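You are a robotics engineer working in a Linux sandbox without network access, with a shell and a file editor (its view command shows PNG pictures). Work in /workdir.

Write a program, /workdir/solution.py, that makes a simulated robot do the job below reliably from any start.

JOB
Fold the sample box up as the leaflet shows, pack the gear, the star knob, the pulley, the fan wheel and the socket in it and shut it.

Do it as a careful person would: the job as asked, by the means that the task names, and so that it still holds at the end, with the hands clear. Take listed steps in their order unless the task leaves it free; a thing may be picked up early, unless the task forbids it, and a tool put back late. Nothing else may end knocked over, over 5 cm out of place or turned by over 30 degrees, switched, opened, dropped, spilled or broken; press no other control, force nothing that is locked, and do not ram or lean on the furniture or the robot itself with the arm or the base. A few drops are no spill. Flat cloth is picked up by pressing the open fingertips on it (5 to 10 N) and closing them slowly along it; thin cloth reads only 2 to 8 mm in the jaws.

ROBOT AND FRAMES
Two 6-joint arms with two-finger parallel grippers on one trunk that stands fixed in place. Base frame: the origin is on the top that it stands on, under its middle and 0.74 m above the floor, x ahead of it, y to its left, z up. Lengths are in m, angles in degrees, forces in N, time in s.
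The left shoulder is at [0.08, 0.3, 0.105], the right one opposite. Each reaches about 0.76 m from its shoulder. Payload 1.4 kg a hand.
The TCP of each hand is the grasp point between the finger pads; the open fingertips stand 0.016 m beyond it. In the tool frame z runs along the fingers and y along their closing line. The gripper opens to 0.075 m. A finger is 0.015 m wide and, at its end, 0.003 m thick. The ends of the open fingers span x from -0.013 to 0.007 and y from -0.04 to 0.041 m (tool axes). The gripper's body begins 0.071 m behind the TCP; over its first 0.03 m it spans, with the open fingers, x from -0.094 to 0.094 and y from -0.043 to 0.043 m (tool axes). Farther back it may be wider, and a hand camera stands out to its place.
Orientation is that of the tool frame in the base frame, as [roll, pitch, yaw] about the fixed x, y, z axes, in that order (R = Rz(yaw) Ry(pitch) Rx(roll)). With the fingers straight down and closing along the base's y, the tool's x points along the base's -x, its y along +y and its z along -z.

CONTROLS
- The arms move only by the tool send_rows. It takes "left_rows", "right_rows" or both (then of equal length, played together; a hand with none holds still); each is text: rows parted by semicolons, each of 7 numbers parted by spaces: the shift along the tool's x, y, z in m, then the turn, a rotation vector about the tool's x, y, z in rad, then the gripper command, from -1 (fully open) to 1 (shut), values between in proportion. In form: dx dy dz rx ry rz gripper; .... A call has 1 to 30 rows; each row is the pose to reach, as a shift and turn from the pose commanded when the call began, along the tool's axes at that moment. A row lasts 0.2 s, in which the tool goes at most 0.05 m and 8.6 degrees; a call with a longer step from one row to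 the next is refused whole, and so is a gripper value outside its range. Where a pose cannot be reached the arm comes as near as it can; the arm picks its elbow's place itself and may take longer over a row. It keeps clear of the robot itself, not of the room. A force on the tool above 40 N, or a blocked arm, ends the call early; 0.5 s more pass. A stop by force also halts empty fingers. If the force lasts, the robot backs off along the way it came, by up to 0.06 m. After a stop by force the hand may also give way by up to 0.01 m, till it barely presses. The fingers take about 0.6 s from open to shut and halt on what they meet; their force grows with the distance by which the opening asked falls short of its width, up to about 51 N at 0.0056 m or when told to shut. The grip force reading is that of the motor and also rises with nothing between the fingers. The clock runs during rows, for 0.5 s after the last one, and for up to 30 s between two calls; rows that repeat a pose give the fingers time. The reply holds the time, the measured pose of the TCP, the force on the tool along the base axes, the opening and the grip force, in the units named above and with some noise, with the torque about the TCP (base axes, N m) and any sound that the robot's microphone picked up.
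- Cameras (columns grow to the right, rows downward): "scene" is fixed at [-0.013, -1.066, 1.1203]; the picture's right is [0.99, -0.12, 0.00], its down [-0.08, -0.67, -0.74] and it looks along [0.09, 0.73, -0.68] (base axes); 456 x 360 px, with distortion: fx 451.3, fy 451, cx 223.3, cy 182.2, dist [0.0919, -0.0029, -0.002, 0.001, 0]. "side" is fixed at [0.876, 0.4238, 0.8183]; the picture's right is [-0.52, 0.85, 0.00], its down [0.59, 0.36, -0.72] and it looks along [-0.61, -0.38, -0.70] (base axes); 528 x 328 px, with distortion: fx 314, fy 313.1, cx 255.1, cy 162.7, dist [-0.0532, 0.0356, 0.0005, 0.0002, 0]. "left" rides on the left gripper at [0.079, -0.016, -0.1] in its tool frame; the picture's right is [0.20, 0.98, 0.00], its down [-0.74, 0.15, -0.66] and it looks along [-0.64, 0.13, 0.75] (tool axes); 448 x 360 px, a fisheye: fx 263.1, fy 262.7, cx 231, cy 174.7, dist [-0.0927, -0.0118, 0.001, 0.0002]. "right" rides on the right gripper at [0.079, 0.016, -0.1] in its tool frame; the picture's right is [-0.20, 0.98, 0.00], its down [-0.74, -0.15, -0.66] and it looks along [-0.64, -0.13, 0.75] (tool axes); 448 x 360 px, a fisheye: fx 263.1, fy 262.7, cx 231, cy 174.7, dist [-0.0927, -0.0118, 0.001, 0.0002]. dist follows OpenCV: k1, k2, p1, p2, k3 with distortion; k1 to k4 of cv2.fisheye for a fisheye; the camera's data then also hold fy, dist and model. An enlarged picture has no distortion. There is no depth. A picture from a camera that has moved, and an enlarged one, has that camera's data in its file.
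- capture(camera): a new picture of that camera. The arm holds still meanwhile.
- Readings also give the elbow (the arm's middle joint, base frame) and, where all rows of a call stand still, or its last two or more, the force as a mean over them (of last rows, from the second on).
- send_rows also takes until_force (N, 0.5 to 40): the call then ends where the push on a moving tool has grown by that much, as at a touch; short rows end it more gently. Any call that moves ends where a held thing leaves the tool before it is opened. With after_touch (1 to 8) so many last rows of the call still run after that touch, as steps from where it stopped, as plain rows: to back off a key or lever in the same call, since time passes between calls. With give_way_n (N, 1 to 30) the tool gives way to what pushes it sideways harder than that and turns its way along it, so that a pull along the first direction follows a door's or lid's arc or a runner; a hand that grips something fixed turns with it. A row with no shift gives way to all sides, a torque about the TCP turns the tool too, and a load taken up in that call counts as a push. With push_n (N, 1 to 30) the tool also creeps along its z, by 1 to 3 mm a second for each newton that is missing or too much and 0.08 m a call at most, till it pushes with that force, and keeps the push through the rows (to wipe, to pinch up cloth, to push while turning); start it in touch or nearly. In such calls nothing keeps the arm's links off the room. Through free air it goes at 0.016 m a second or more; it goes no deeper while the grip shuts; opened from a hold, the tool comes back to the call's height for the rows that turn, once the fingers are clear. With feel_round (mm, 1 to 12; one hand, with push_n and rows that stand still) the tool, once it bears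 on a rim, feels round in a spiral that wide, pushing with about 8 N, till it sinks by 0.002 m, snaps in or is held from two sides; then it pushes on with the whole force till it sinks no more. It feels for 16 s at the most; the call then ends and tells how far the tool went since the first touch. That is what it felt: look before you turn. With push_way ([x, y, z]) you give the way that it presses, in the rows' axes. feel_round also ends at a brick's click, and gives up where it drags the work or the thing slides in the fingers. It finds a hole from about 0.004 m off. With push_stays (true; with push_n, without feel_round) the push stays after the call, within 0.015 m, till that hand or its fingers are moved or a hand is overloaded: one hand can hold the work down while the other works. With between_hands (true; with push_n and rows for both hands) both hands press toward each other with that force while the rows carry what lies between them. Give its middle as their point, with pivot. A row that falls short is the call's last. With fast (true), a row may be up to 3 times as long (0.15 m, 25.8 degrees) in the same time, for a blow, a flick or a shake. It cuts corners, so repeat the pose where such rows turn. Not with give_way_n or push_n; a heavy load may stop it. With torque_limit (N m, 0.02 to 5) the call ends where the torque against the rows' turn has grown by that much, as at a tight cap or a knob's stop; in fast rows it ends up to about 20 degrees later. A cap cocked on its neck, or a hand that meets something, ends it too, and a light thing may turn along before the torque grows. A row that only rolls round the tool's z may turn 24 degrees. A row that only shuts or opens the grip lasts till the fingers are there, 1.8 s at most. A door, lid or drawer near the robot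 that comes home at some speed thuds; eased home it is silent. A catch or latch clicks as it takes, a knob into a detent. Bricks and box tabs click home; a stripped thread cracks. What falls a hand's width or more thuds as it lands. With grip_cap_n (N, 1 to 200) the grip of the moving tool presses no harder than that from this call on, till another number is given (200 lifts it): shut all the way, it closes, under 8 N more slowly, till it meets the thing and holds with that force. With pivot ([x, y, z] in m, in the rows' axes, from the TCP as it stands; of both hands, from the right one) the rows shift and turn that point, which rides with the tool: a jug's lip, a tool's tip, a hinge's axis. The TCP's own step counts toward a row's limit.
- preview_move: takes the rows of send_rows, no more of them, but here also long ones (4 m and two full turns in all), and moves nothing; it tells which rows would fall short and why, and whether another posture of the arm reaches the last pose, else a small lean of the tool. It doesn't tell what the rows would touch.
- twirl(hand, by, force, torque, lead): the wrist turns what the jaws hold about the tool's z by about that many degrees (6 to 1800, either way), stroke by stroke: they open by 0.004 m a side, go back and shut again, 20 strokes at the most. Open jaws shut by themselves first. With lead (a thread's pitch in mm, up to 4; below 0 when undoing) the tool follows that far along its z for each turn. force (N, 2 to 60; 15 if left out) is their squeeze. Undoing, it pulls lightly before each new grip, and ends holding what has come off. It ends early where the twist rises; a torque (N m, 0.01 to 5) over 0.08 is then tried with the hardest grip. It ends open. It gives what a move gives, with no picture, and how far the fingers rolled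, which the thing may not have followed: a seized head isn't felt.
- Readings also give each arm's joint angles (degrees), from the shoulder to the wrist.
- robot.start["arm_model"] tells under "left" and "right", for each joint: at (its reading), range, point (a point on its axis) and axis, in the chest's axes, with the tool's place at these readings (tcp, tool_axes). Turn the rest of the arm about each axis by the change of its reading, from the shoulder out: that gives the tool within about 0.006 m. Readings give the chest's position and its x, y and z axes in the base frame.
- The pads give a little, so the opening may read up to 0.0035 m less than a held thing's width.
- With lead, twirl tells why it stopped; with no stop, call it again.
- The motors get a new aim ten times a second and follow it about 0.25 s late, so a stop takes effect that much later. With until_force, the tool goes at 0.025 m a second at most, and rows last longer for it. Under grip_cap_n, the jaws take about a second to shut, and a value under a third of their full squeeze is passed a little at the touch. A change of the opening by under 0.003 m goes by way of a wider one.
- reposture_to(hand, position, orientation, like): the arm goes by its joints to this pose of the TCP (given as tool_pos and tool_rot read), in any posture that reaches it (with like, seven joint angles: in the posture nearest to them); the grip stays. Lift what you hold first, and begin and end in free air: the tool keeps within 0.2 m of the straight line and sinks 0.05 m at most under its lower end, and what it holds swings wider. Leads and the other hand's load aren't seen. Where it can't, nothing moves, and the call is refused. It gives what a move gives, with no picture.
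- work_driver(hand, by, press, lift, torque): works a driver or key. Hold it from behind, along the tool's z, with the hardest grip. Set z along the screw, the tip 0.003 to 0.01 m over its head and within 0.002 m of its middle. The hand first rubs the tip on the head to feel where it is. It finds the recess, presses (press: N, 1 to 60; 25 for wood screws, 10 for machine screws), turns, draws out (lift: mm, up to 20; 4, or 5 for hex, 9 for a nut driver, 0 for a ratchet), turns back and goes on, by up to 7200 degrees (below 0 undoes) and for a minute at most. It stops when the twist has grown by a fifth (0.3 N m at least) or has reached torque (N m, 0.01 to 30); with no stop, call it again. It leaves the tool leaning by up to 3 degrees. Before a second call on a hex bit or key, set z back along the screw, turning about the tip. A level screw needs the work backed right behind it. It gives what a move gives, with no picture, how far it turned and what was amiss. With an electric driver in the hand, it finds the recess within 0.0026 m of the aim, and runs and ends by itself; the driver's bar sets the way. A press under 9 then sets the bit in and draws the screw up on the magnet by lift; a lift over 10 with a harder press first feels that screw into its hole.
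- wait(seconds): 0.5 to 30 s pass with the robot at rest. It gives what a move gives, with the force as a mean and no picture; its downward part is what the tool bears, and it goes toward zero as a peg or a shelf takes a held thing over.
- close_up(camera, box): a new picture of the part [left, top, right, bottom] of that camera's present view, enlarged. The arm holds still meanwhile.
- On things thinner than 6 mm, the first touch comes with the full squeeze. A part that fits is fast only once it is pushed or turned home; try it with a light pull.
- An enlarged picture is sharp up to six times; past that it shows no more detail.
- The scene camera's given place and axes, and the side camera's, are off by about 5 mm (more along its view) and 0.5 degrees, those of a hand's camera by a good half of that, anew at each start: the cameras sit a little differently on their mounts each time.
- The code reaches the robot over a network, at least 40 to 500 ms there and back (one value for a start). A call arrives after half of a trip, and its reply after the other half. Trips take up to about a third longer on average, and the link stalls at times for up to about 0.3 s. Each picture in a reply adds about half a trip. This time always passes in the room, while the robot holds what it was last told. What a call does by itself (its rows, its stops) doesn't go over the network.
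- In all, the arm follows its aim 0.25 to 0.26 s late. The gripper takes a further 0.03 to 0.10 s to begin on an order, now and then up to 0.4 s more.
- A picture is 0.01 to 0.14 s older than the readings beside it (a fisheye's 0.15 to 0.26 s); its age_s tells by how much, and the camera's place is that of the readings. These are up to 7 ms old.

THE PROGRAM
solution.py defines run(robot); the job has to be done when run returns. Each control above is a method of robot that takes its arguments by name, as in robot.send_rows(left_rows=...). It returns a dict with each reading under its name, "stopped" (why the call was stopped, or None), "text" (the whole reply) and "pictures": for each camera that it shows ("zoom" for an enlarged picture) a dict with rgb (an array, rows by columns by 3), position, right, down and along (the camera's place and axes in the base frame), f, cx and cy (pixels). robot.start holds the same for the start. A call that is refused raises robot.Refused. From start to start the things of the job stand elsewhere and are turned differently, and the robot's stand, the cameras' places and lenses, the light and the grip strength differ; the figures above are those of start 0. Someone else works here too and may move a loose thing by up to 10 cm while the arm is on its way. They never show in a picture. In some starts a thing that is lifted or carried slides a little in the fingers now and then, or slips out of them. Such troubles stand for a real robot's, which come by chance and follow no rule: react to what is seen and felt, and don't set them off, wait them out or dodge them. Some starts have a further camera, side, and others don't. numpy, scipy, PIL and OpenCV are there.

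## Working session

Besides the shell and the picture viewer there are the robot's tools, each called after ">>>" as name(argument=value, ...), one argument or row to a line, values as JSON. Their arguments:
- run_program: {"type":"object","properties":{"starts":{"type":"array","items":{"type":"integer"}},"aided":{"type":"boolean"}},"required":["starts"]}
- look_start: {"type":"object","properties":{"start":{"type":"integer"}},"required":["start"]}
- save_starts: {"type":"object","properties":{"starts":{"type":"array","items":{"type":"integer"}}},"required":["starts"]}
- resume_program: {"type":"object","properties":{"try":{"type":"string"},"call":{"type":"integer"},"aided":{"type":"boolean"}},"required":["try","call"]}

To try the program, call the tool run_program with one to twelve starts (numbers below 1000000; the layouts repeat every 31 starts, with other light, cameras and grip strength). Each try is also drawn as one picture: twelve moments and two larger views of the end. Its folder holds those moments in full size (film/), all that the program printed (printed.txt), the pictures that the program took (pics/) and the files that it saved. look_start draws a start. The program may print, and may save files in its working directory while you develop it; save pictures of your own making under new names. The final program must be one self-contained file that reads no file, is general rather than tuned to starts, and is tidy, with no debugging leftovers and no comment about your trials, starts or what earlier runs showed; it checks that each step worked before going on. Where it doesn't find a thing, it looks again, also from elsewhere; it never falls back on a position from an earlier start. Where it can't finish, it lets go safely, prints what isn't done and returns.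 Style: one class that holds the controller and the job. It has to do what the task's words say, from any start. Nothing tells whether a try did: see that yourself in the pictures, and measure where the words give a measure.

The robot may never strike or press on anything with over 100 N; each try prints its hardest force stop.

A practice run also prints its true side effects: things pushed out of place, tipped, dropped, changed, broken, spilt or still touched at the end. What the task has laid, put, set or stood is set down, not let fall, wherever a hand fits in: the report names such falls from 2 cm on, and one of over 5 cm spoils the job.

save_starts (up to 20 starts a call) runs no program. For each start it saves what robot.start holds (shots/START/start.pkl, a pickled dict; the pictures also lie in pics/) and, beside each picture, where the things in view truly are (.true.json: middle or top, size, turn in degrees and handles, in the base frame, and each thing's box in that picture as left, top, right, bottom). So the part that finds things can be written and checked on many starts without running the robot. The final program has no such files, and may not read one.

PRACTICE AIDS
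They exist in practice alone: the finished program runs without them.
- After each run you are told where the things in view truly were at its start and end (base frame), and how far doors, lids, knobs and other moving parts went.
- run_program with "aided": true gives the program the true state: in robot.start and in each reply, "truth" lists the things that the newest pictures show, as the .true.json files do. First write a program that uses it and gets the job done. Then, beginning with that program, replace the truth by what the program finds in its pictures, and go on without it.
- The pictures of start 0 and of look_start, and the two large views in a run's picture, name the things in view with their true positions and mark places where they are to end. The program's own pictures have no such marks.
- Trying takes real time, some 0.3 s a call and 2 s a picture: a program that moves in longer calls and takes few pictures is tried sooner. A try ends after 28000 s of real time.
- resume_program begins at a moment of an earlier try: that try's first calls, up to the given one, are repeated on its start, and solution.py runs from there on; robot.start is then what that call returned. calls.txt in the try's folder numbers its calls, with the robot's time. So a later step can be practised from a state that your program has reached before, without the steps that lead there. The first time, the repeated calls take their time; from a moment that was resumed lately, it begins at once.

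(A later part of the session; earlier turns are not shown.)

```bash
cd /workdir && cat src/a_geo.py && cat devbot.py && cat solution.py
```

```text
"""Fold a roll-end mailer box, pack five parts in it and shut it.

Lengths are in mm, angles in degrees (joint angles in rad), forces in N. A hand's pose is that of its
fingertips. The box frame lies under the middle of the box's floor, with y toward the lid and z up.
"""
from collections import namedtuple
from itertools import product

import cv2
import numpy as np
from scipy.ndimage import gaussian_filter, gaussian_filter1d, map_coordinates
from scipy.optimize import least_squares
from scipy.spatial.distance import cdist

X, Y, Z = np.eye(3)


# ---------------------------------------------------------------- poses

def unit(v):
    v = np.asarray(v, float)
    return v / np.linalg.norm(v, axis=-1, keepdims=True)


def cross(a, b):
    return np.array([a[1] * b[2] - a[2] * b[1], a[2] * b[0] - a[0] * b[2], a[0] * b[1] - a[1] * b[0]], float)


def sin(degrees):
    return np.sin(np.radians(degrees))


def cos(degrees):
    return np.cos(np.radians(degrees))


def heading(degrees):
    return np.array([cos(degrees), sin(degrees), 0.0])


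def bearing(v):
    return np.degrees(np.arctan2(v[1], v[0]))


def leaning(toward, lean):
    """The direction that leans from straight down toward a bearing."""
    return heading(toward) * sin(lean) - Z * cos(lean)


def spin(axis, radians):
    """Rotation matrices about coordinate axis 0, 1 or 2."""
    i, j = (axis + 1) % 3, (axis + 2) % 3
    R = np.zeros(np.shape(radians) + (3, 3))
    R[..., axis, axis] = 1
    R[..., i, i] = R[..., j, j] = np.cos(radians)
    R[..., j, i] = np.sin(radians)
    R[..., i, j] = -R[..., j, i]
    return R


def from_rotvec(v):
    return cv2.Rodrigues(np.array(v, float))[0]


def to_rotvec(R):
    return cv2.Rodrigues(np.array(R, float))[0].ravel()


def pose(R=np.eye(3), p=(0, 0, 0)):
    T = np.zeros(np.shape(R)[:-2] + (4, 4))
    T[..., :3, :3], T[..., :3, 3], T[..., 3, 3] = R, p, 1
    return T


def flat_pose(x, y, yaw):
    return pose(spin(2, np.radians(yaw)), (x, y, 0))


def nudge(v):
    """The pose made of a shift and a rotation vector."""
    return pose(from_rotvec(v[3:]), v[:3])


def tool(p, z=-Z, x=X):
    """A hand's pose: fingertips at p, fingers along z, the camera's side toward x."""
    z = unit(z)
    x = unit(x - z * (x @ z))
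    return pose(np.array([x, cross(z, x), z]).T, p)


def ray(angle):
    """A direction in the box's long section: 0 is toward its front, 90 is up."""
    return Z * sin(angle) - Y * cos(angle)


def shifted(T, d):
    return pose(T[:3, :3], T[:3, 3] + d)


def apply(T, points):
    return np.asarray(points, float) @ T[:3, :3].T + T[:3, 3]


def blend(A, B, t):
    return pose(A[:3, :3] @ from_rotvec(t * to_rotvec(A[:3, :3].T @ B[:3, :3])), A[:3, 3] + t * (B[:3, 3] - A[:3, 3]))


def apart(A, B):
    """Distance and angle between two poses."""
    return np.linalg.norm(A[:3, 3] - B[:3, 3]), np.degrees(np.linalg.norm(to_rotvec(A[:3, :3].T @ B[:3, :3])))


inv = np.linalg.inv


# ---------------------------------------------------------------- the arms

HANDS = ('left', 'right')
OTHER = {'left': 'right', 'right': 'left'}
SIGN = {'left': 1, 'right': -1}
FOOT = {hand: np.array([60.0, 300.0 * sign, 0.0]) for hand, sign in SIGN.items()}
LIMITS = np.radians([[-148, 173], [-88, 118], [2, 175], [-88, 88], [2, 178], [-118, 118]])
STIFFNESS = np.array([100, 270, 270, 20, 20, 15]) * 1000.0
SHOULDER = np.array([20, 0, 105.2])
UPPER_ARM, FOREARM, BEND, WRIST_LINK = 264.0, np.hypot(245, 60), np.arctan2(60, 245), 74.0
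WRIST = np.array([-44.1, 0, -182.3])
FLIP = np.diag([-1.0, 1, -1])
TIP_TO_TCP = pose(p=(0, 0, -16))
OPEN = 75.0


def ball_row(link, first, last, count):
    return [(link, *ball) for ball in np.linspace(first, last, count)]


# Balls (link, x, y, z, radius) that cover upper arm, forearm, wrist and hand, without the fingers.
BALLS = np.array(
    ball_row(0, (0, 0, 0, 45), (264, 0, 0, 45), 2) + ball_row(0, (50, 0, 0, 33), (215, 0, 0, 33), 5)
    + ball_row(1, (50, 0, 60, 44), (245, 0, 60, 46), 2) + ball_row(1, (90, 0, 60, 36), (210, 0, 60, 36), 4)
    + [(2, 0, 0, 0, 42), (2, 42, 0, 0, 38), (2, 70, 0, 0, 41), (2, 42, 0, 42, 30)]
    + ball_row(3, (-44, 0, -150, 33), (-44, 0, -105, 33), 3) + [(3, -85, 0, -105, 20)]
    + [(3, x, y, -85, 18) for x in (-82, -56, -30, -6) for y in (-32, 0, 32)]
    + ball_row(3, (5, 0, -122, 9), (60, 0, -122, 9), 5) + [(3, 82, 0, -120, 22)])
RADII = BALLS[:, 4]
FINGER_CORNERS = np.array([(x, y * side, z) for x, y, z in ((6, 2, 0), (-6, 2, 0), (7, 6.5, -30), (-34, 3, -30)) for side in (1, -1)])


def link_poses(hand, q):
    """Poses of upper arm, forearm, wrist and fingertips for joint angles q (..., 6)."""
    q1, q2, q3, q4, q5, q6 = np.moveaxis(q, -1, 0)
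    swing = spin(2, -SIGN[hand] * q1)

    def along(pitch, length):
        return (swing @ spin(1, pitch))[..., 2] * length

    shoulder = FOOT[hand] + swing @ SHOULDER
    elbow = shoulder + along(q2, UPPER_ARM)
    wrist = elbow + along(q2 + q3 - BEND, FOREARM) + along(q2 + q3 + q4, WRIST_LINK)
    pitched = swing @ spin(1, q2 + q3 + q4 - np.pi)
    R = pitched @ spin(0, SIGN[hand] * (q5 - np.pi / 2)) @ spin(2, SIGN[hand] * q6) @ FLIP
    return np.stack([pose(swing @ spin(1, q2 - np.pi / 2), shoulder), pose(swing @ spin(1, q2 + q3 - np.pi / 2), elbow),
                     pose(pitched, wrist), pose(R, wrist - R @ WRIST)], -3)


def forward(hand, q):
    return link_poses(hand, q)[..., 3, :, :]


def inverse(hand, T):
    """Joint angles for fingertip poses T (..., 4, 4); out of reach, the elbow gets an angle beyond its limit."""
    x, y, z = np.moveaxis(T[..., :3, :3] @ WRIST + T[..., :3, 3] - FOOT[hand], -1, 0)
    swing = np.arctan2(y, x)
    M = spin(2, -swing) @ T[..., :3, :3] @ FLIP
    pitch = (np.arctan2(M[..., 0, 2], M[..., 2, 2]) + 1.4 * np.pi) % (2 * np.pi) - 0.4 * np.pi
    out = np.hypot(x, y) - WRIST_LINK * np.sin(pitch) - SHOULDER[0]
    up = z - WRIST_LINK * np.cos(pitch) - SHOULDER[2]
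    stretch = (out ** 2 + up ** 2 - UPPER_ARM ** 2 - FOREARM ** 2) / (2 * UPPER_ARM * FOREARM)
    elbow = np.arccos(np.clip(stretch, -1, 1))
    q2 = np.arctan2(out, up) - np.arctan2(FOREARM * np.sin(elbow), UPPER_ARM + FOREARM * np.cos(elbow))
    q3 = np.where(stretch < 0.97, elbow + BEND, -1.0)
    return np.stack([-SIGN[hand] * swing, q2, q3, pitch - q2 - q3,
                     np.pi / 2 - SIGN[hand] * np.arcsin(np.clip(M[..., 1, 2], -1, 1)),
                     SIGN[hand] * np.arctan2(M[..., 1, 0], M[..., 1, 1])], -1)


def joint_room(q):
    return np.minimum(q - LIMITS[:, 0], LIMITS[:, 1] - q).min(-1)


def give(hand, q, force):
    """How far the soft joints give when the fingertips exert this force."""
    tips = forward(hand, q + np.vstack([np.zeros(6), 1e-4 * np.eye(6)]))[:, :3, 3]
    return (tips[1:] - tips[0]) @ force / 1e-4 / STIFFNESS


def ball_centres(hand, q):
    links = link_poses(hand, q)[..., BALLS[:, 0].astype(int), :3, :]
    return (links[..., :3] @ BALLS[:, 1:4, None])[..., 0] + links[..., 3]


def ball_gap(many, others):
    """Least gap between each set of balls in many (..., balls, 3) and all the sets in others."""
    others = others.reshape(-1, 3)
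    gaps = cdist(many.reshape(-1, 3), others) - np.tile(RADII, len(others) // len(RADII))
    return (gaps.min(1).reshape(many.shape[:-1]) - RADII).min(-1)


def hand_gap(T, width, points):
    """Least gap between the points and the fingers and palm, for each pose in T (n, 4, 4)."""
    x, y, z = np.moveaxis((points - T[:, None, :3, 3]) @ T[:, :3, :3], -1, 0)
    half = np.reshape(width, (-1, 1)) / 2
    y = np.abs(y) - half
    finger = [z, -z - 75, x - 7, (-x - np.interp(-z, [0, 50, 68], [7, 55, 97])) * 0.74,
              y - np.interp(-z, [0, 28, 50, 72], [2.5, 6.5, 17, 27]), -y - 9 * (half < 2)]
    palm = [z + 70, -z - 112, x - 9, -x - 100, y - np.maximum(30, 47 - half)]
    return np.minimum(np.max(finger, 0), np.max(palm, 0)).min(-1)


# ---------------------------------------------------------------- the box

CARD = 3.0
Panel = namedtuple('Panel', 'parent hinge out outline')


def panel(parent, hinge, out, outline, side=0):
    """A panel in the flat blank. With side -1 or 1 it is a left or right one, else outline is its right half."""
    if not side:
        outline = outline + [(-x, y) for x, y in outline[::-1]]
    mirror = np.array([side or 1, 1, 1])
    outline = np.array([(x, y, CARD / 2) for x, y in outline])[::side or 1]
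    return Panel(parent, mirror * (*hinge, CARD / 2), mirror * (*out, 0.0), mirror * outline)


PANELS = {
    'floor': panel(None, (0, 76.5), (0, -1), [(86.5, -76.5), (86.5, 76.5)]),
    'front wall': panel('floor', (0, -76.5), (0, -1), [(86.5, -121.7), (86.5, -76.5)]),
    'wall top': panel('front wall', (0, -121.7), (0, -1), [(83.5, -128.4), (83.5, -121.7)]),
    'inner wall': panel('wall top', (0, -128.4), (0, -1), [(81.5, -170.5), (83.5, -128.4)]),
    'back wall': panel('floor', (0, 76.5), (0, 1), [(86.5, 76.5), (86.5, 121.6)]),
    'lid': panel('back wall', (0, 121.6), (0, 1), [(82, 121.6), (82, 264.5)]),
    'lid flap': panel('lid', (0, 264.5), (0, 1), [(78, 264.5), (65, 300.5)]),
}
for _name, _side in (('left', -1), ('right', 1)):
    PANELS[f'{_name} side'] = panel(
        'floor', (86.5, 0), (1, 0), [(86.5, -73.2), (132, -73.2), (132, 73.2), (86.5, 73.2)], _side)
    PANELS[f'{_name} front ear'] = panel(
        f'{_name} side', (110, -73.2), (0, -1),
        [(89.5, -73.2), (90, -131), (120, -131), (130.5, -112.5), (130.5, -73.2)], _side)
    PANELS[f'{_name} back ear'] = panel(
        f'{_name} side', (110, 73.2), (0, 1),
        [(130.5, 73.2), (130, 106.5), (119.5, 124.7), (89.5, 124.7), (89.5, 73.2)], _side)
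    PANELS[f'{_name} lid wing'] = panel(
        'lid', (82, 204), (1, 0),
        [(82, 127), (92, 129.5), (101, 137), (110, 149.5), (118.5, 166.5), (118.5, 242), (82, 256.5)], _side)


def panel_poses(folds):
    """How each panel has moved from its place in the flat blank. The floor's angle is its tilt about its rear edge."""
    poses = {}
    for name, p in PANELS.items():
        R = from_rotvec(cross(p.out, Z) * np.radians(folds[name]))
        poses[name] = poses.get(p.parent, np.eye(4)) @ pose(R, p.hinge - R @ p.hinge)
    return poses


def reach_of(name):
    """How far a panel extends from its crease."""
    p = PANELS[name]
    return ((p.outline - p.hinge) @ p.out).max()


def family(name):
    """A panel and all that hang on it."""
    return [name] + [n for child, p in PANELS.items() if p.parent == name for n in family(child)]


def dots_on(outline):
    """Points all over a panel."""
    rim = [np.linspace(a, b, int(np.linalg.norm(b - a) / 9) + 1, endpoint=False)
           for a, b in zip(outline, np.roll(outline, -1, 0))]
    (x0, y0, _), (x1, y1, _) = outline.min(0), outline.max(0)
    inside = [(x, y, CARD / 2) for x, y in product(np.arange(x0, x1, 16), np.arange(y0, y1, 16))
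              if cv2.pointPolygonTest(outline[:, :2].astype(np.float32), (x, y), True) > 5]
    return np.vstack(rim + inside)


DOTS = {name: dots_on(p.outline) for name, p in PANELS.items()}


def crease_moment(name, angle):
    """The moment (N mm) with which a crease resists being folded this far for the first time."""
    stiffness = 68 if name.endswith('ear') else 210 if name.endswith('wing') else 130 if name.endswith('flap') else 250
    return stiffness * np.radians(0.4 * angle + 7)


def sprung_back(angle):
    """Where a panel comes to rest after it was folded this far."""
    return 0.62 * (angle - 12)
import sys,pickle,time,json,os,traceback
sys.path.insert(0,'/workdir')
from core import *
import core,dev
np.set_printoptions(formatter={'float_kind':lambda v:'%.0f'%v if abs(v)>=20 else '%.1f'%v},linewidth=200)
def short(n): return ''.join(w[0] for w in n.split())
class Dev(BoxPacker):
    cams=('scene',);view=((0,40,30),420)
    def __init__(s,robot,prev=None,n=None):
        s.n=0;s.log=[];BoxPacker.__init__(s,robot);s.truth={};s.t0=time.time();s.c0=time.process_time()
        if prev:
            L=pickle.load(open(f'/workdir/runs/{prev}/log.pkl','rb'));s.__dict__.update(pickle.loads([l for l in L if l['n']==n][0]['state']));s.n=n;s.folds.setdefault('floor',0.)
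            for h in HANDS:
                q=inverse(h,s.aim[h].pose);T=forward(h,inverse(h,s.commanded[h])+s.offsets[h])
                if apart(forward(h,q+give(h,q,s.aim[h].force)),T)[0]>2: s.aim[h]=Way(T,s.reading[h+'_width']*1e3);print('aim reset',h)
        else: s.fixed={c:robot.start['pictures'][c] for c in('scene','side') if c in robot.start['pictures']}
    def snap(s):
        if s.log: s.log[-1]['state']=pickle.dumps({k:v for k,v in s.__dict__.items() if k not in('robot','log','t0','c0','fixed','reading')}|{'reading':{k:v for k,v in s.reading.items() if k not in('pictures','truth','text')}}|{'fixed':{c:{k:(v if k!='rgb' else np.broadcast_to(np.zeros((1,1,1),bool),(1,1,1))) for k,v in p.items()}|{'shape':p.get('shape') or p['rgb'].shape} for c,p in s.fixed.items()}})
    def call(s,control,**a):
        if s.log and 'state' not in s.log[-1]: s.snap()
        r=BoxPacker.call(s,control,**a);s.n+=1
        s.fresh={t['name']:t for t in r.get('truth') or []}
        s.log.append(dict(n=s.n,control=control,camera=a.get('camera'),r={k:v for k,v in s.reading.items() if k not in('pictures','text','truth')},truth=r.get('truth'),pics=r.get('pictures') if control in('capture','close_up') else None))
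        if control in('send_rows','wait'):
            for t in r['text'].split('\n'):
                if not t.startswith(('left_','right_','time','chest','left joints','right joints','stops so far')) and t.strip(): print('  >>',s.n,t[:160])
        return r
    def save(s): s.snap();pickle.dump(s.log,open('log.pkl','wb'));print('real %.0f cpu %.0f'%(time.time()-s.t0,time.process_time()-s.c0))
    def mark(s,t): s.snap();print('== MARK',s.n,t,'t=%.0f'%s.reading['time'])
    def zoom(s,c,centre=None,size=None):
        import dev
        p=s.fixed[c];H,W=(p.get('shape') or p['rgb'].shape)[:2]
        if centre is None: centre=s.view[0]
        size=size or s.view[1]
        X=apply(s.box,centre)/1000;u,v=dev.proj(p,X);w=min(W,max(W/6,size/1000*p['f']/np.linalg.norm(p['position']-X)))/2;h=w*H/W
        u=np.clip(u,w,W-w);v=np.clip(v,h,H-h)
        s.call('close_up',camera=c,box=[int(round(x)) for x in(u-w,v-h,u+w,v+h)]);return s.fresh
    def read_truth(s,T,update=True):
        T={k[11:]:t for k,t in T.items() if k.startswith('sample box')}
        ang={k:t['now'] for k,t in T.items() if 'now' in t};o=''
        if '' in T:
            tilt=T['']['tilt'] if T['']['tilt']>2 and s.folds['back wall']+ang.get('back wall',0)>10 else 0.
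            P=panel_poses({**s.folds,**ang,'floor':tilt});A=[apply(P['floor'],(0,0,1.5))[:2]];B=[T['']['centre'][:2]];y0=T['']['yaw'];ang['floor']=tilt
            if tilt>20 and ang.get('lid',0)<5: ang['back wall']=tilt;ang['lid']=0.
            for k in('left side','right side','front wall','back wall'):
                if k in T: A.append(apply(P['floor'],PANELS[k].hinge)[:2]);B.append(T[k]['pivot'][:2])
            A=np.array(A);B=np.array(B)*1e3
            x=least_squares(lambda x:np.r_[((A@spin(2,np.radians(x[2]))[:2,:2].T+x[:2]-B)/.3).ravel(),(x[2]-y0)/.3],[*B[0],y0]).x
            new=flat_pose(*x)
            if s.box is not None:
                D=inv(s.box)@new
                if apart(D,np.eye(4))[0]>1.5 or apart(D,np.eye(4))[1]>1: o='moved %s %.0f '%(D[:2,3],bearing(D[:,0]))
            if T['']['tilt']>1 and not tilt: o+='TILT %s '%T['']['tilt']
            if update: s.box=new
        ch={k:v for k,v in ang.items() if abs(v-s.truth.get(k,0))>1.5};s.truth.update(ch)
        if update: s.folds.update(ang)
        return o+' '.join('%s=%d'%(short(k),v) for k,v in sorted(ch.items()))
    def look(s,*a,**k):
        T={}
        for c in s.cams: T.update(s.zoom(c))
        o=s.read_truth(T)
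        if o: print(s.n,'look',o)
    def note(s,txt,hand=None,pic=True):
        o=''
        if hand:
            T=s.tip(hand);o='%s at %s lag %s F %s w %.1f '%(hand[0],T[:3,3],s.aimed(hand).pose[:3,3]-T[:3,3],np.array(s.reading[hand+'_ft_force'])@s.box[:3,:3],s.width(hand))
            if pic: o+=s.read_truth(s.zoom(s.cams[0]),False)
        print(s.n,txt,o)
    def choose(s,what,work,partners):
        try: w,p=BoxPacker.choose(s,what,work,partners)
        except Trouble: print('  none',what,len(work),len(partners));raise
        m=lambda o,L:[r.merit for r in L if r.option is o][0]
        print('  %s: %s %s m%.2f (%d) | %s %s m%.2f'%(what,w.hand[0],w.choice,m(w,work),len(work),p.choice or '',p.ways[-1].pose[:2,3],m(p,partners)));return w,p
    def alone(s,what,options,without=()):
        o=BoxPacker.alone(s,what,options,without);print('  %s: %s %s %s'%(what,o.hand[0],o.choice,o.ways[1].pose[:3,3]));return o
    def adopt(s,prev,n):
        "take over from an old-style run"
        l=[l for l in pickle.load(open(f'/workdir/runs/{prev}/log.pkl','rb')) if l['n']==n][0];st=l['state'];mm=lambda T:pose(T[:3,:3],T[:3,3]*1e3)
        s.n=n;s.offsets=st['dq'];s.box=mm(st['B']);s.fixed=st['fixed'];s.reading=l['r']
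        s.commanded={h:mm(l['cmd'][h])@inv(TIP_TO_TCP) for h in HANDS}
        s.aim={h:Way(forward(h,inverse(h,s.commanded[h])+s.offsets[h]),(1-st['g'][h])*37.5) for h in HANDS}
        s.outward,s.edge=heading(-45),325.
def why(s,options,scenes,n=6):
    out=[]
    for o in options:
        q=inverse(o.hand,s.box@np.array([w.pose for w in o.ways]))
        sc=[s.comfort(o.hand,q[k:k+1],o.ways[k].width,scenes[min(k,len(scenes)-1)])[0][0] for k in range(len(q))];k=int(np.argmin(sc))
        b=ball_centres(o.hand,q[k]);low=b[:,2]-RADII
        out.append((min(sc),o.hand,o.choice,'way',k,np.degrees(q[k]).round(),'post %.0f low %.0f hand %.0f'%((np.hypot(b[:,0],b[:,1])-RADII-np.where(low<120,55,30)).min(),low.min(),hand_gap((s.box@o.ways[k].pose)[None],o.ways[k].width,scenes[min(k,len(scenes)-1)])[0]),np.round(sc,1)))
    for x in sorted(out,key=lambda x:-x[0])[:n]: print('     ',*x[1:])
def rate(s,options,scenes):
    r=BoxPacker.rate(s,options,scenes)
    if not r: why(s,options,scenes)
    return r
Dev.rate=rate
import sys;sys.path.insert(0,'/workdir')
from devbot import *
def run(robot):
    b=Dev(robot,'042_start1',236)
    b.view=((0,120,40),500)
    try:
        b.let_go();b.look()
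        if b.folds['floor']<35: return
        b.cams=('scene','side')
        for n in('left lid wing','right lid wing','lid flap'): b.prise(n)
        b.mark('prised')
        b.push_over('left lid wing',162,[(45,190),(45,220),(20,230)],3);b.push_over('right lid wing',162,[(-30,190),(-45,220),(-20,230),(-30,160)],3)
        b.push_over('lid flap',102,[(0,170),(30,170),(-30,170)],1)
        b.mark('creased')
        b.slide(b.station(125));b.mark('lowered')
    finally: b.save()
```

```bash
cd /workdir && cat src/c_ctl.py
```

```text
# ---------------------------------------------------------------- the controller and the job

Way = namedtuple('Way', 'pose width force', defaults=(0.0, np.zeros(3)))
Option = namedtuple('Option', 'cost hand ways choice')
Rated = namedtuple('Rated', 'merit option balls')

HOVER = 70.0


def moved(way, d):
    return way._replace(pose=shifted(way.pose, d))


def astride(rear_tip, lean, width, force, side, slant, along):
    """A way with the jaws closing in the box's long section, given by the fingertip nearer to the lid."""
    fingers, slant = leaning(90, lean), slant * np.interp(abs(lean), [0, 40], [0.5, 1])
    middle = rear_tip - leaning(90, lean + 90) * width / 2 - fingers * 6 * abs(sin(slant)) + X * along
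    return Way(tool(middle, fingers * cos(slant) + X * sin(slant), side * X), width, force)


class Trouble(Exception):
    """A step could not be done."""


class BoxPacker:
    def __init__(self, robot):
        self.robot = robot
        self.reading = robot.start
        self.offsets = {hand: np.zeros(6) for hand in HANDS}
        self.commanded = {hand: self.read_pose(hand) for hand in HANDS}
        self.aim = {hand: Way(self.read_pose(hand), self.width(hand)) for hand in HANDS}
        self.holder = None
        self.box = None
        self.folds = dict.fromkeys(PANELS, 0.0)
        self.outward, self.edge = None, None
        self.parts = {}

    # ------------------------------------------------------------ readings

    def read_pose(self, hand):
        roll, pitch, yaw = np.radians(self.reading[f'{hand}_tool_rot'])
        R = spin(2, yaw) @ spin(1, pitch) @ spin(0, roll)
        return pose(R, np.multiply(self.reading[f'{hand}_tool_pos'], 1000)) @ inv(TIP_TO_TCP)

    def joints(self, hand):
        """The true joint angles: the readings with the calibrated offsets."""
        return inverse(hand, self.read_pose(hand)) + self.offsets[hand]

    def tip(self, hand):
        """Where the fingertips truly are, in the box frame."""
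        return inv(self.box) @ forward(hand, self.joints(hand))

    def width(self, hand):
        return self.reading[f'{hand}_width'] * 1000

    def call(self, control, **arguments):
        reply = getattr(self.robot, control)(**arguments)
        if 'left_tool_pos' in reply:
            self.reading = reply
        return reply

    # ------------------------------------------------------------ moving

    def send(self, hand, rows, **options):
        """Plays rows of (joint angles, width). Tells whether the hand got through them."""
        for first in range(0, len(rows), 30):
            origin, text = inv(self.commanded[hand] @ TIP_TO_TCP), []
            for q, width in rows[first:first + 30]:
                goal = forward(hand, q - self.offsets[hand])
                step = origin @ goal @ TIP_TO_TCP
                numbers = [*step[:3, 3] / 1000, *to_rotvec(step[:3, :3]), np.clip(1 - 2 * width / OPEN, -1, 1)]
                text.append(' '.join(f'{n:.6f}' for n in numbers))
            reply = self.call('send_rows', **{f'{hand}_rows': ';'.join(text)}, **options)
            self.commanded[hand] = goal
            if reply['stopped'] or any(key.startswith(f'{hand} hand out of reach') for key in reply):
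                self.commanded[hand] = self.read_pose(hand)
                self.aim[hand] = Way(forward(hand, self.joints(hand)), width)
                return False
        return True

    def follow(self, hand, ways, speed=20, turn=6.5, dwell=1, **options):
        """Takes the fingertips straight from way to way (box frame), aiming past by what the joints give."""
        rows, last = [], self.aim[hand]
        for way in ways:
            way = Way(self.box @ way.pose, way.width, self.box[:3, :3] @ way.force)
            length, angle = apart(last.pose @ TIP_TO_TCP, way.pose @ TIP_TO_TCP)
            count = int(max(length / speed, angle / turn, np.linalg.norm(way.force - last.force) / 3)) + 1
            for t in np.arange(1, count + 1) / count:
                q = inverse(hand, blend(last.pose, way.pose, t))
                q = q + give(hand, q, last.force + t * (way.force - last.force))
                if joint_room(q - self.offsets[hand]) < -0.02:
                    raise Trouble(f'the {hand} arm cannot reach')
                rows.append((q, last.width + t * (way.width - last.width)))
            last = way
        self.aim[hand] = last
        return self.send(hand, rows + rows[-1:] * dwell, **options)

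    def aimed(self, hand):
        """The way that a hand was last sent to, in the box frame."""
        aim = self.aim[hand]
        return Way(inv(self.box) @ aim.pose, aim.width, aim.force @ self.box[:3, :3])

    def trim(self, hand, most=4.0):
        """Pushes harder or less hard, by a few newtons at most, till the fingertips are where they were sent."""
        way = self.aimed(hand)
        push, q = unit(way.force), self.joints(hand)
        gives = (inv(self.box) @ forward(hand, q + give(hand, q, self.box[:3, :3] @ push)) - self.tip(hand))[:3, 3] @ push
        extra = 0.0
        for _ in range(3):
            lag = (way.pose - self.tip(hand))[:3, 3] @ push
            if abs(lag) < 1.2 or abs(extra) >= most:
                break
            extra = np.clip(extra + lag / gives, -most, most)
            self.follow(hand, [way._replace(force=way.force + extra * push)])
        return 1 + extra / np.linalg.norm(way.force)

    def grip(self, hand, width, force=200, dwell=3):
        self.aim[hand] = self.aim[hand]._replace(width=width)
        return self.follow(hand, [self.aimed(hand)], dwell=dwell, grip_cap_n=force)

    def obstacles(self, without=(), folds=None, move=np.eye(4)):
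        """Points on the card that stands off the table and on the parts, in the base frame."""
        poses = panel_poses({**self.folds, **(folds or {})})
        points = np.vstack([apply(self.box @ move @ poses[name], DOTS[name]) for name in PANELS if name not in without])
        tops = [centre + 16 * heading(a) for centre in self.parts.values() for a in range(0, 360, 90)]
        return np.vstack([points[points[:, 2] > 6], *tops, (0, 0, 0)])

    def comfort(self, hand, q, width, points):
        """For each posture in q (n, 6): 1 if it has room all round, below 0 if it is impossible. Also its balls."""
        balls = ball_centres(hand, q)
        low = balls[..., 2] - RADII
        post = np.hypot(balls[..., 0], balls[..., 1]) - RADII - np.where(low < 120, 55, 30)
        table = np.maximum(low, balls @ self.outward - RADII - self.edge)[:, BALLS[:, 0] > 0]
        score = np.min([(joint_room(q - self.offsets[hand]) - 0.03) / 0.15, post.min(1) / 25, table.min(1) / 15], 0)
        open_ones = np.flatnonzero(score > 0)
        for some in np.array_split(open_ones, len(open_ones) // 100 + 1) if len(open_ones) else ():
            fingers = hand_gap(forward(hand, q[some]), np.broadcast_to(width, len(q))[some], points) - CARD / 2
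            arm = (cdist(balls[some].reshape(-1, 3), points).min(1).reshape(len(some), -1) - RADII).min(1)
            score[some] = np.min([score[some], fingers / 8, arm / 15], 0)
        return np.minimum(score, 1), balls

    def route(self, hand, goal, width):
        """Joint angles along a free way to the goal angles, straight or over one more posture, or None."""
        start, points = inverse(hand, self.aim[hand].pose), self.obstacles()
        others = ball_centres(OTHER[hand], self.joints(OTHER[hand]))
        detours = sorted(product((0, -20, 20), (0, -12, -25, -40), (0, -15, 15), (0, -25), (0,), (0,)), key=np.linalg.norm)
        best, best_score = None, 0
        for detour in detours:
            via = (start + goal) / 2 + np.radians(detour)
            q = np.vstack([np.linspace(start, via, 9), np.linspace(via, goal, 9)[1:]])
            score, balls = self.comfort(hand, q, max(width, self.aim[hand].width), points)
            score = np.minimum(score, (ball_gap(balls, others) - 6) / 25)
            ends = np.clip(np.interp(range(17), [0, 4, 12, 16], [score[0], 1, 1, score[-1]]), 0.01, 1)
            score = ((score + 0.01 - np.minimum(score[[0, -1]].min(), 0)) / ends).min()
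            if score > best_score:
                best, best_score = (start, via, goal), score
            if score > 0.7:
                break
        return best

    def travel(self, hand, goal, width):
        """Swings the arm by its joints to a fingertip pose (base frame), clear of everything known."""
        q = inverse(hand, goal)
        stops = self.route(hand, q, width)
        if stops is None:
            raise Trouble(f'no free way for the {hand} arm')
        rows = []
        for a, b in zip(stops, stops[1:]):
            path = forward(hand, np.linspace(a, b, 13)) @ TIP_TO_TCP
            steps = np.array([apart(A, B) for A, B in zip(path, path[1:])])
            rows += [(q, width) for q in np.linspace(a, b, int(12 * (steps / (44, 7.8)).max()) + 2)[1:]]
        self.aim[hand] = Way(goal, width)
        if not self.send(hand, rows + rows[-1:], grip_cap_n=200):
            raise Trouble(f'the {hand} arm was stopped on its way')

    def parking(self, hand):
        return tool((330, 370 * SIGN[hand], 140), leaning(15 * SIGN[hand], 20), -X)

    def park(self, hand):
        if hand == self.holder:
            self.let_go()
        if apart(self.aim[hand].pose, self.parking(hand))[0] > 5:
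            self.travel(hand, self.parking(hand), 0)

    # ------------------------------------------------------------ choosing hands and postures

    def rate(self, options, scenes):
        """The possible options, best first. scenes gives the obstacles for each way; the last one serves for the rest."""
        rated = []
        for hand in HANDS:
            own = [option for option in options if option.hand == hand]
            if not own:
                continue
            q = inverse(hand, self.box @ np.array([[way.pose for way in option.ways] for option in own]))
            score = np.where(joint_room(q).min(1) > 0, 1.0, -1.0)
            for k in range(q.shape[1]):
                left = np.flatnonzero(score > 0)
                widths = [own[i].ways[k].width for i in left]
                score[left] = np.minimum(score[left], self.comfort(hand, q[left, k], widths, scenes[min(k, len(scenes) - 1)])[0])
            rated += [Rated(score[i] - own[i].cost, own[i], ball_centres(hand, q[i])) for i in np.flatnonzero(score > 0)]
        return sorted(rated, key=lambda r: -r.merit)

    def choose(self, what, work, partners):
        """The best pair of a rated way to work and a rated posture of the other arm."""
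        best, best_merit = None, -np.inf
        for worker in work[:60]:
            free = [p for p in partners if p.option.hand != worker.option.hand][:150]
            if not free or worker.merit + free[0].merit <= best_merit:
                continue
            gaps = ball_gap(np.array([p.balls for p in free]), worker.balls).min(1)
            for partner, gap in zip(free, gaps):
                merit = worker.merit + partner.merit - max(0, 35 - gap) / 20
                if gap > 10 and merit > best_merit:
                    best, best_merit = (worker.option, partner.option), merit
        if best is None:
            raise Trouble(f'no posture found to {what}')
        return best

    def clear_away(self, hand, option):
        """Parks a hand if it is near where the other one is going to be."""
        balls = ball_centres(option.hand, inverse(option.hand, self.box @ np.array([way.pose for way in option.ways])))
        if ball_gap(balls, ball_centres(hand, self.joints(hand))).min() < 45:
            self.park(hand)

    def approach(self, hand, way):
        """Travels to a way (box frame); the other arm makes room unless it holds the box."""
        goal = self.box @ way.pose
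        if self.holder != OTHER[hand] and self.route(hand, inverse(hand, goal), way.width) is None:
            self.park(OTHER[hand])
        self.travel(hand, goal, way.width)

    def alone(self, what, options, scenes):
        """Chooses among options for one hand and brings that hand to the option's first way."""
        self.let_go()
        rated = self.rate(options, scenes)
        if not rated:
            raise Trouble(f'no posture found to {what}')
        option = rated[0].option
        self.clear_away(OTHER[option.hand], option)
        self.approach(option.hand, option.ways[0])
        return option

    def with_holder(self, what, options, scenes, spots, stages, leans=(15, 30), towards=(180, 135, 225, 90, 270)):
        """Like alone, but the other hand first presses on one of the spots, clear of the folds in stages."""
        holds = []
        for (rank, spot), hand in product(enumerate(spots), HANDS):
            home = bearing(apply(inv(self.box), FOOT[hand])[:2] - spot)
            slants = [(0, 0)] + list(product(towards, leans))
            for (toward, lean), roll in product(slants, (0, 50, -50, 95, -95)):
                down = tool((*spot, CARD), leaning(home + toward, lean), heading(home + roll))
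                ways = [Way(shifted(down, HOVER * Z)), Way(down)]
                holds.append(Option(rank / 30 + lean / 150 + abs(roll) / 2000, hand, ways, (toward, lean, roll)))
        if self.holder and np.hypot(*(self.tip(self.holder)[:2, 3] - spots).T).min() < 25:
            holds.append(Option(-0.3, self.holder, [self.aimed(self.holder)] * 2, 'stay'))
        points = np.vstack([self.obstacles(folds=folds) for folds in [{}] + stages])
        work, hold = self.choose(what, self.rate(options, scenes), self.rate(holds, [self.obstacles(), points]))
        if hold.choice != 'stay':
            self.let_go()
            self.clear_away(work.hand, hold)
            self.approach(hold.hand, hold.ways[0])
            self.look()
            down = hold.ways[1].pose
            self.follow(hold.hand, [Way(shifted(down, 6 * Z)), Way(shifted(down, 5 * Z)), Way(down), Way(down, 0, -18 * Z)])
            self.holder = hold.hand
        self.approach(work.hand, work.ways[0])
        return work

    def let_go(self):
        """Lifts the hand that holds the box down."""
        if self.holder:
            hand, self.holder = self.holder, None
            down = self.aimed(hand).pose
            self.follow(hand, [Way(down), Way(shifted(down, HOVER * Z))], dwell=0)
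```

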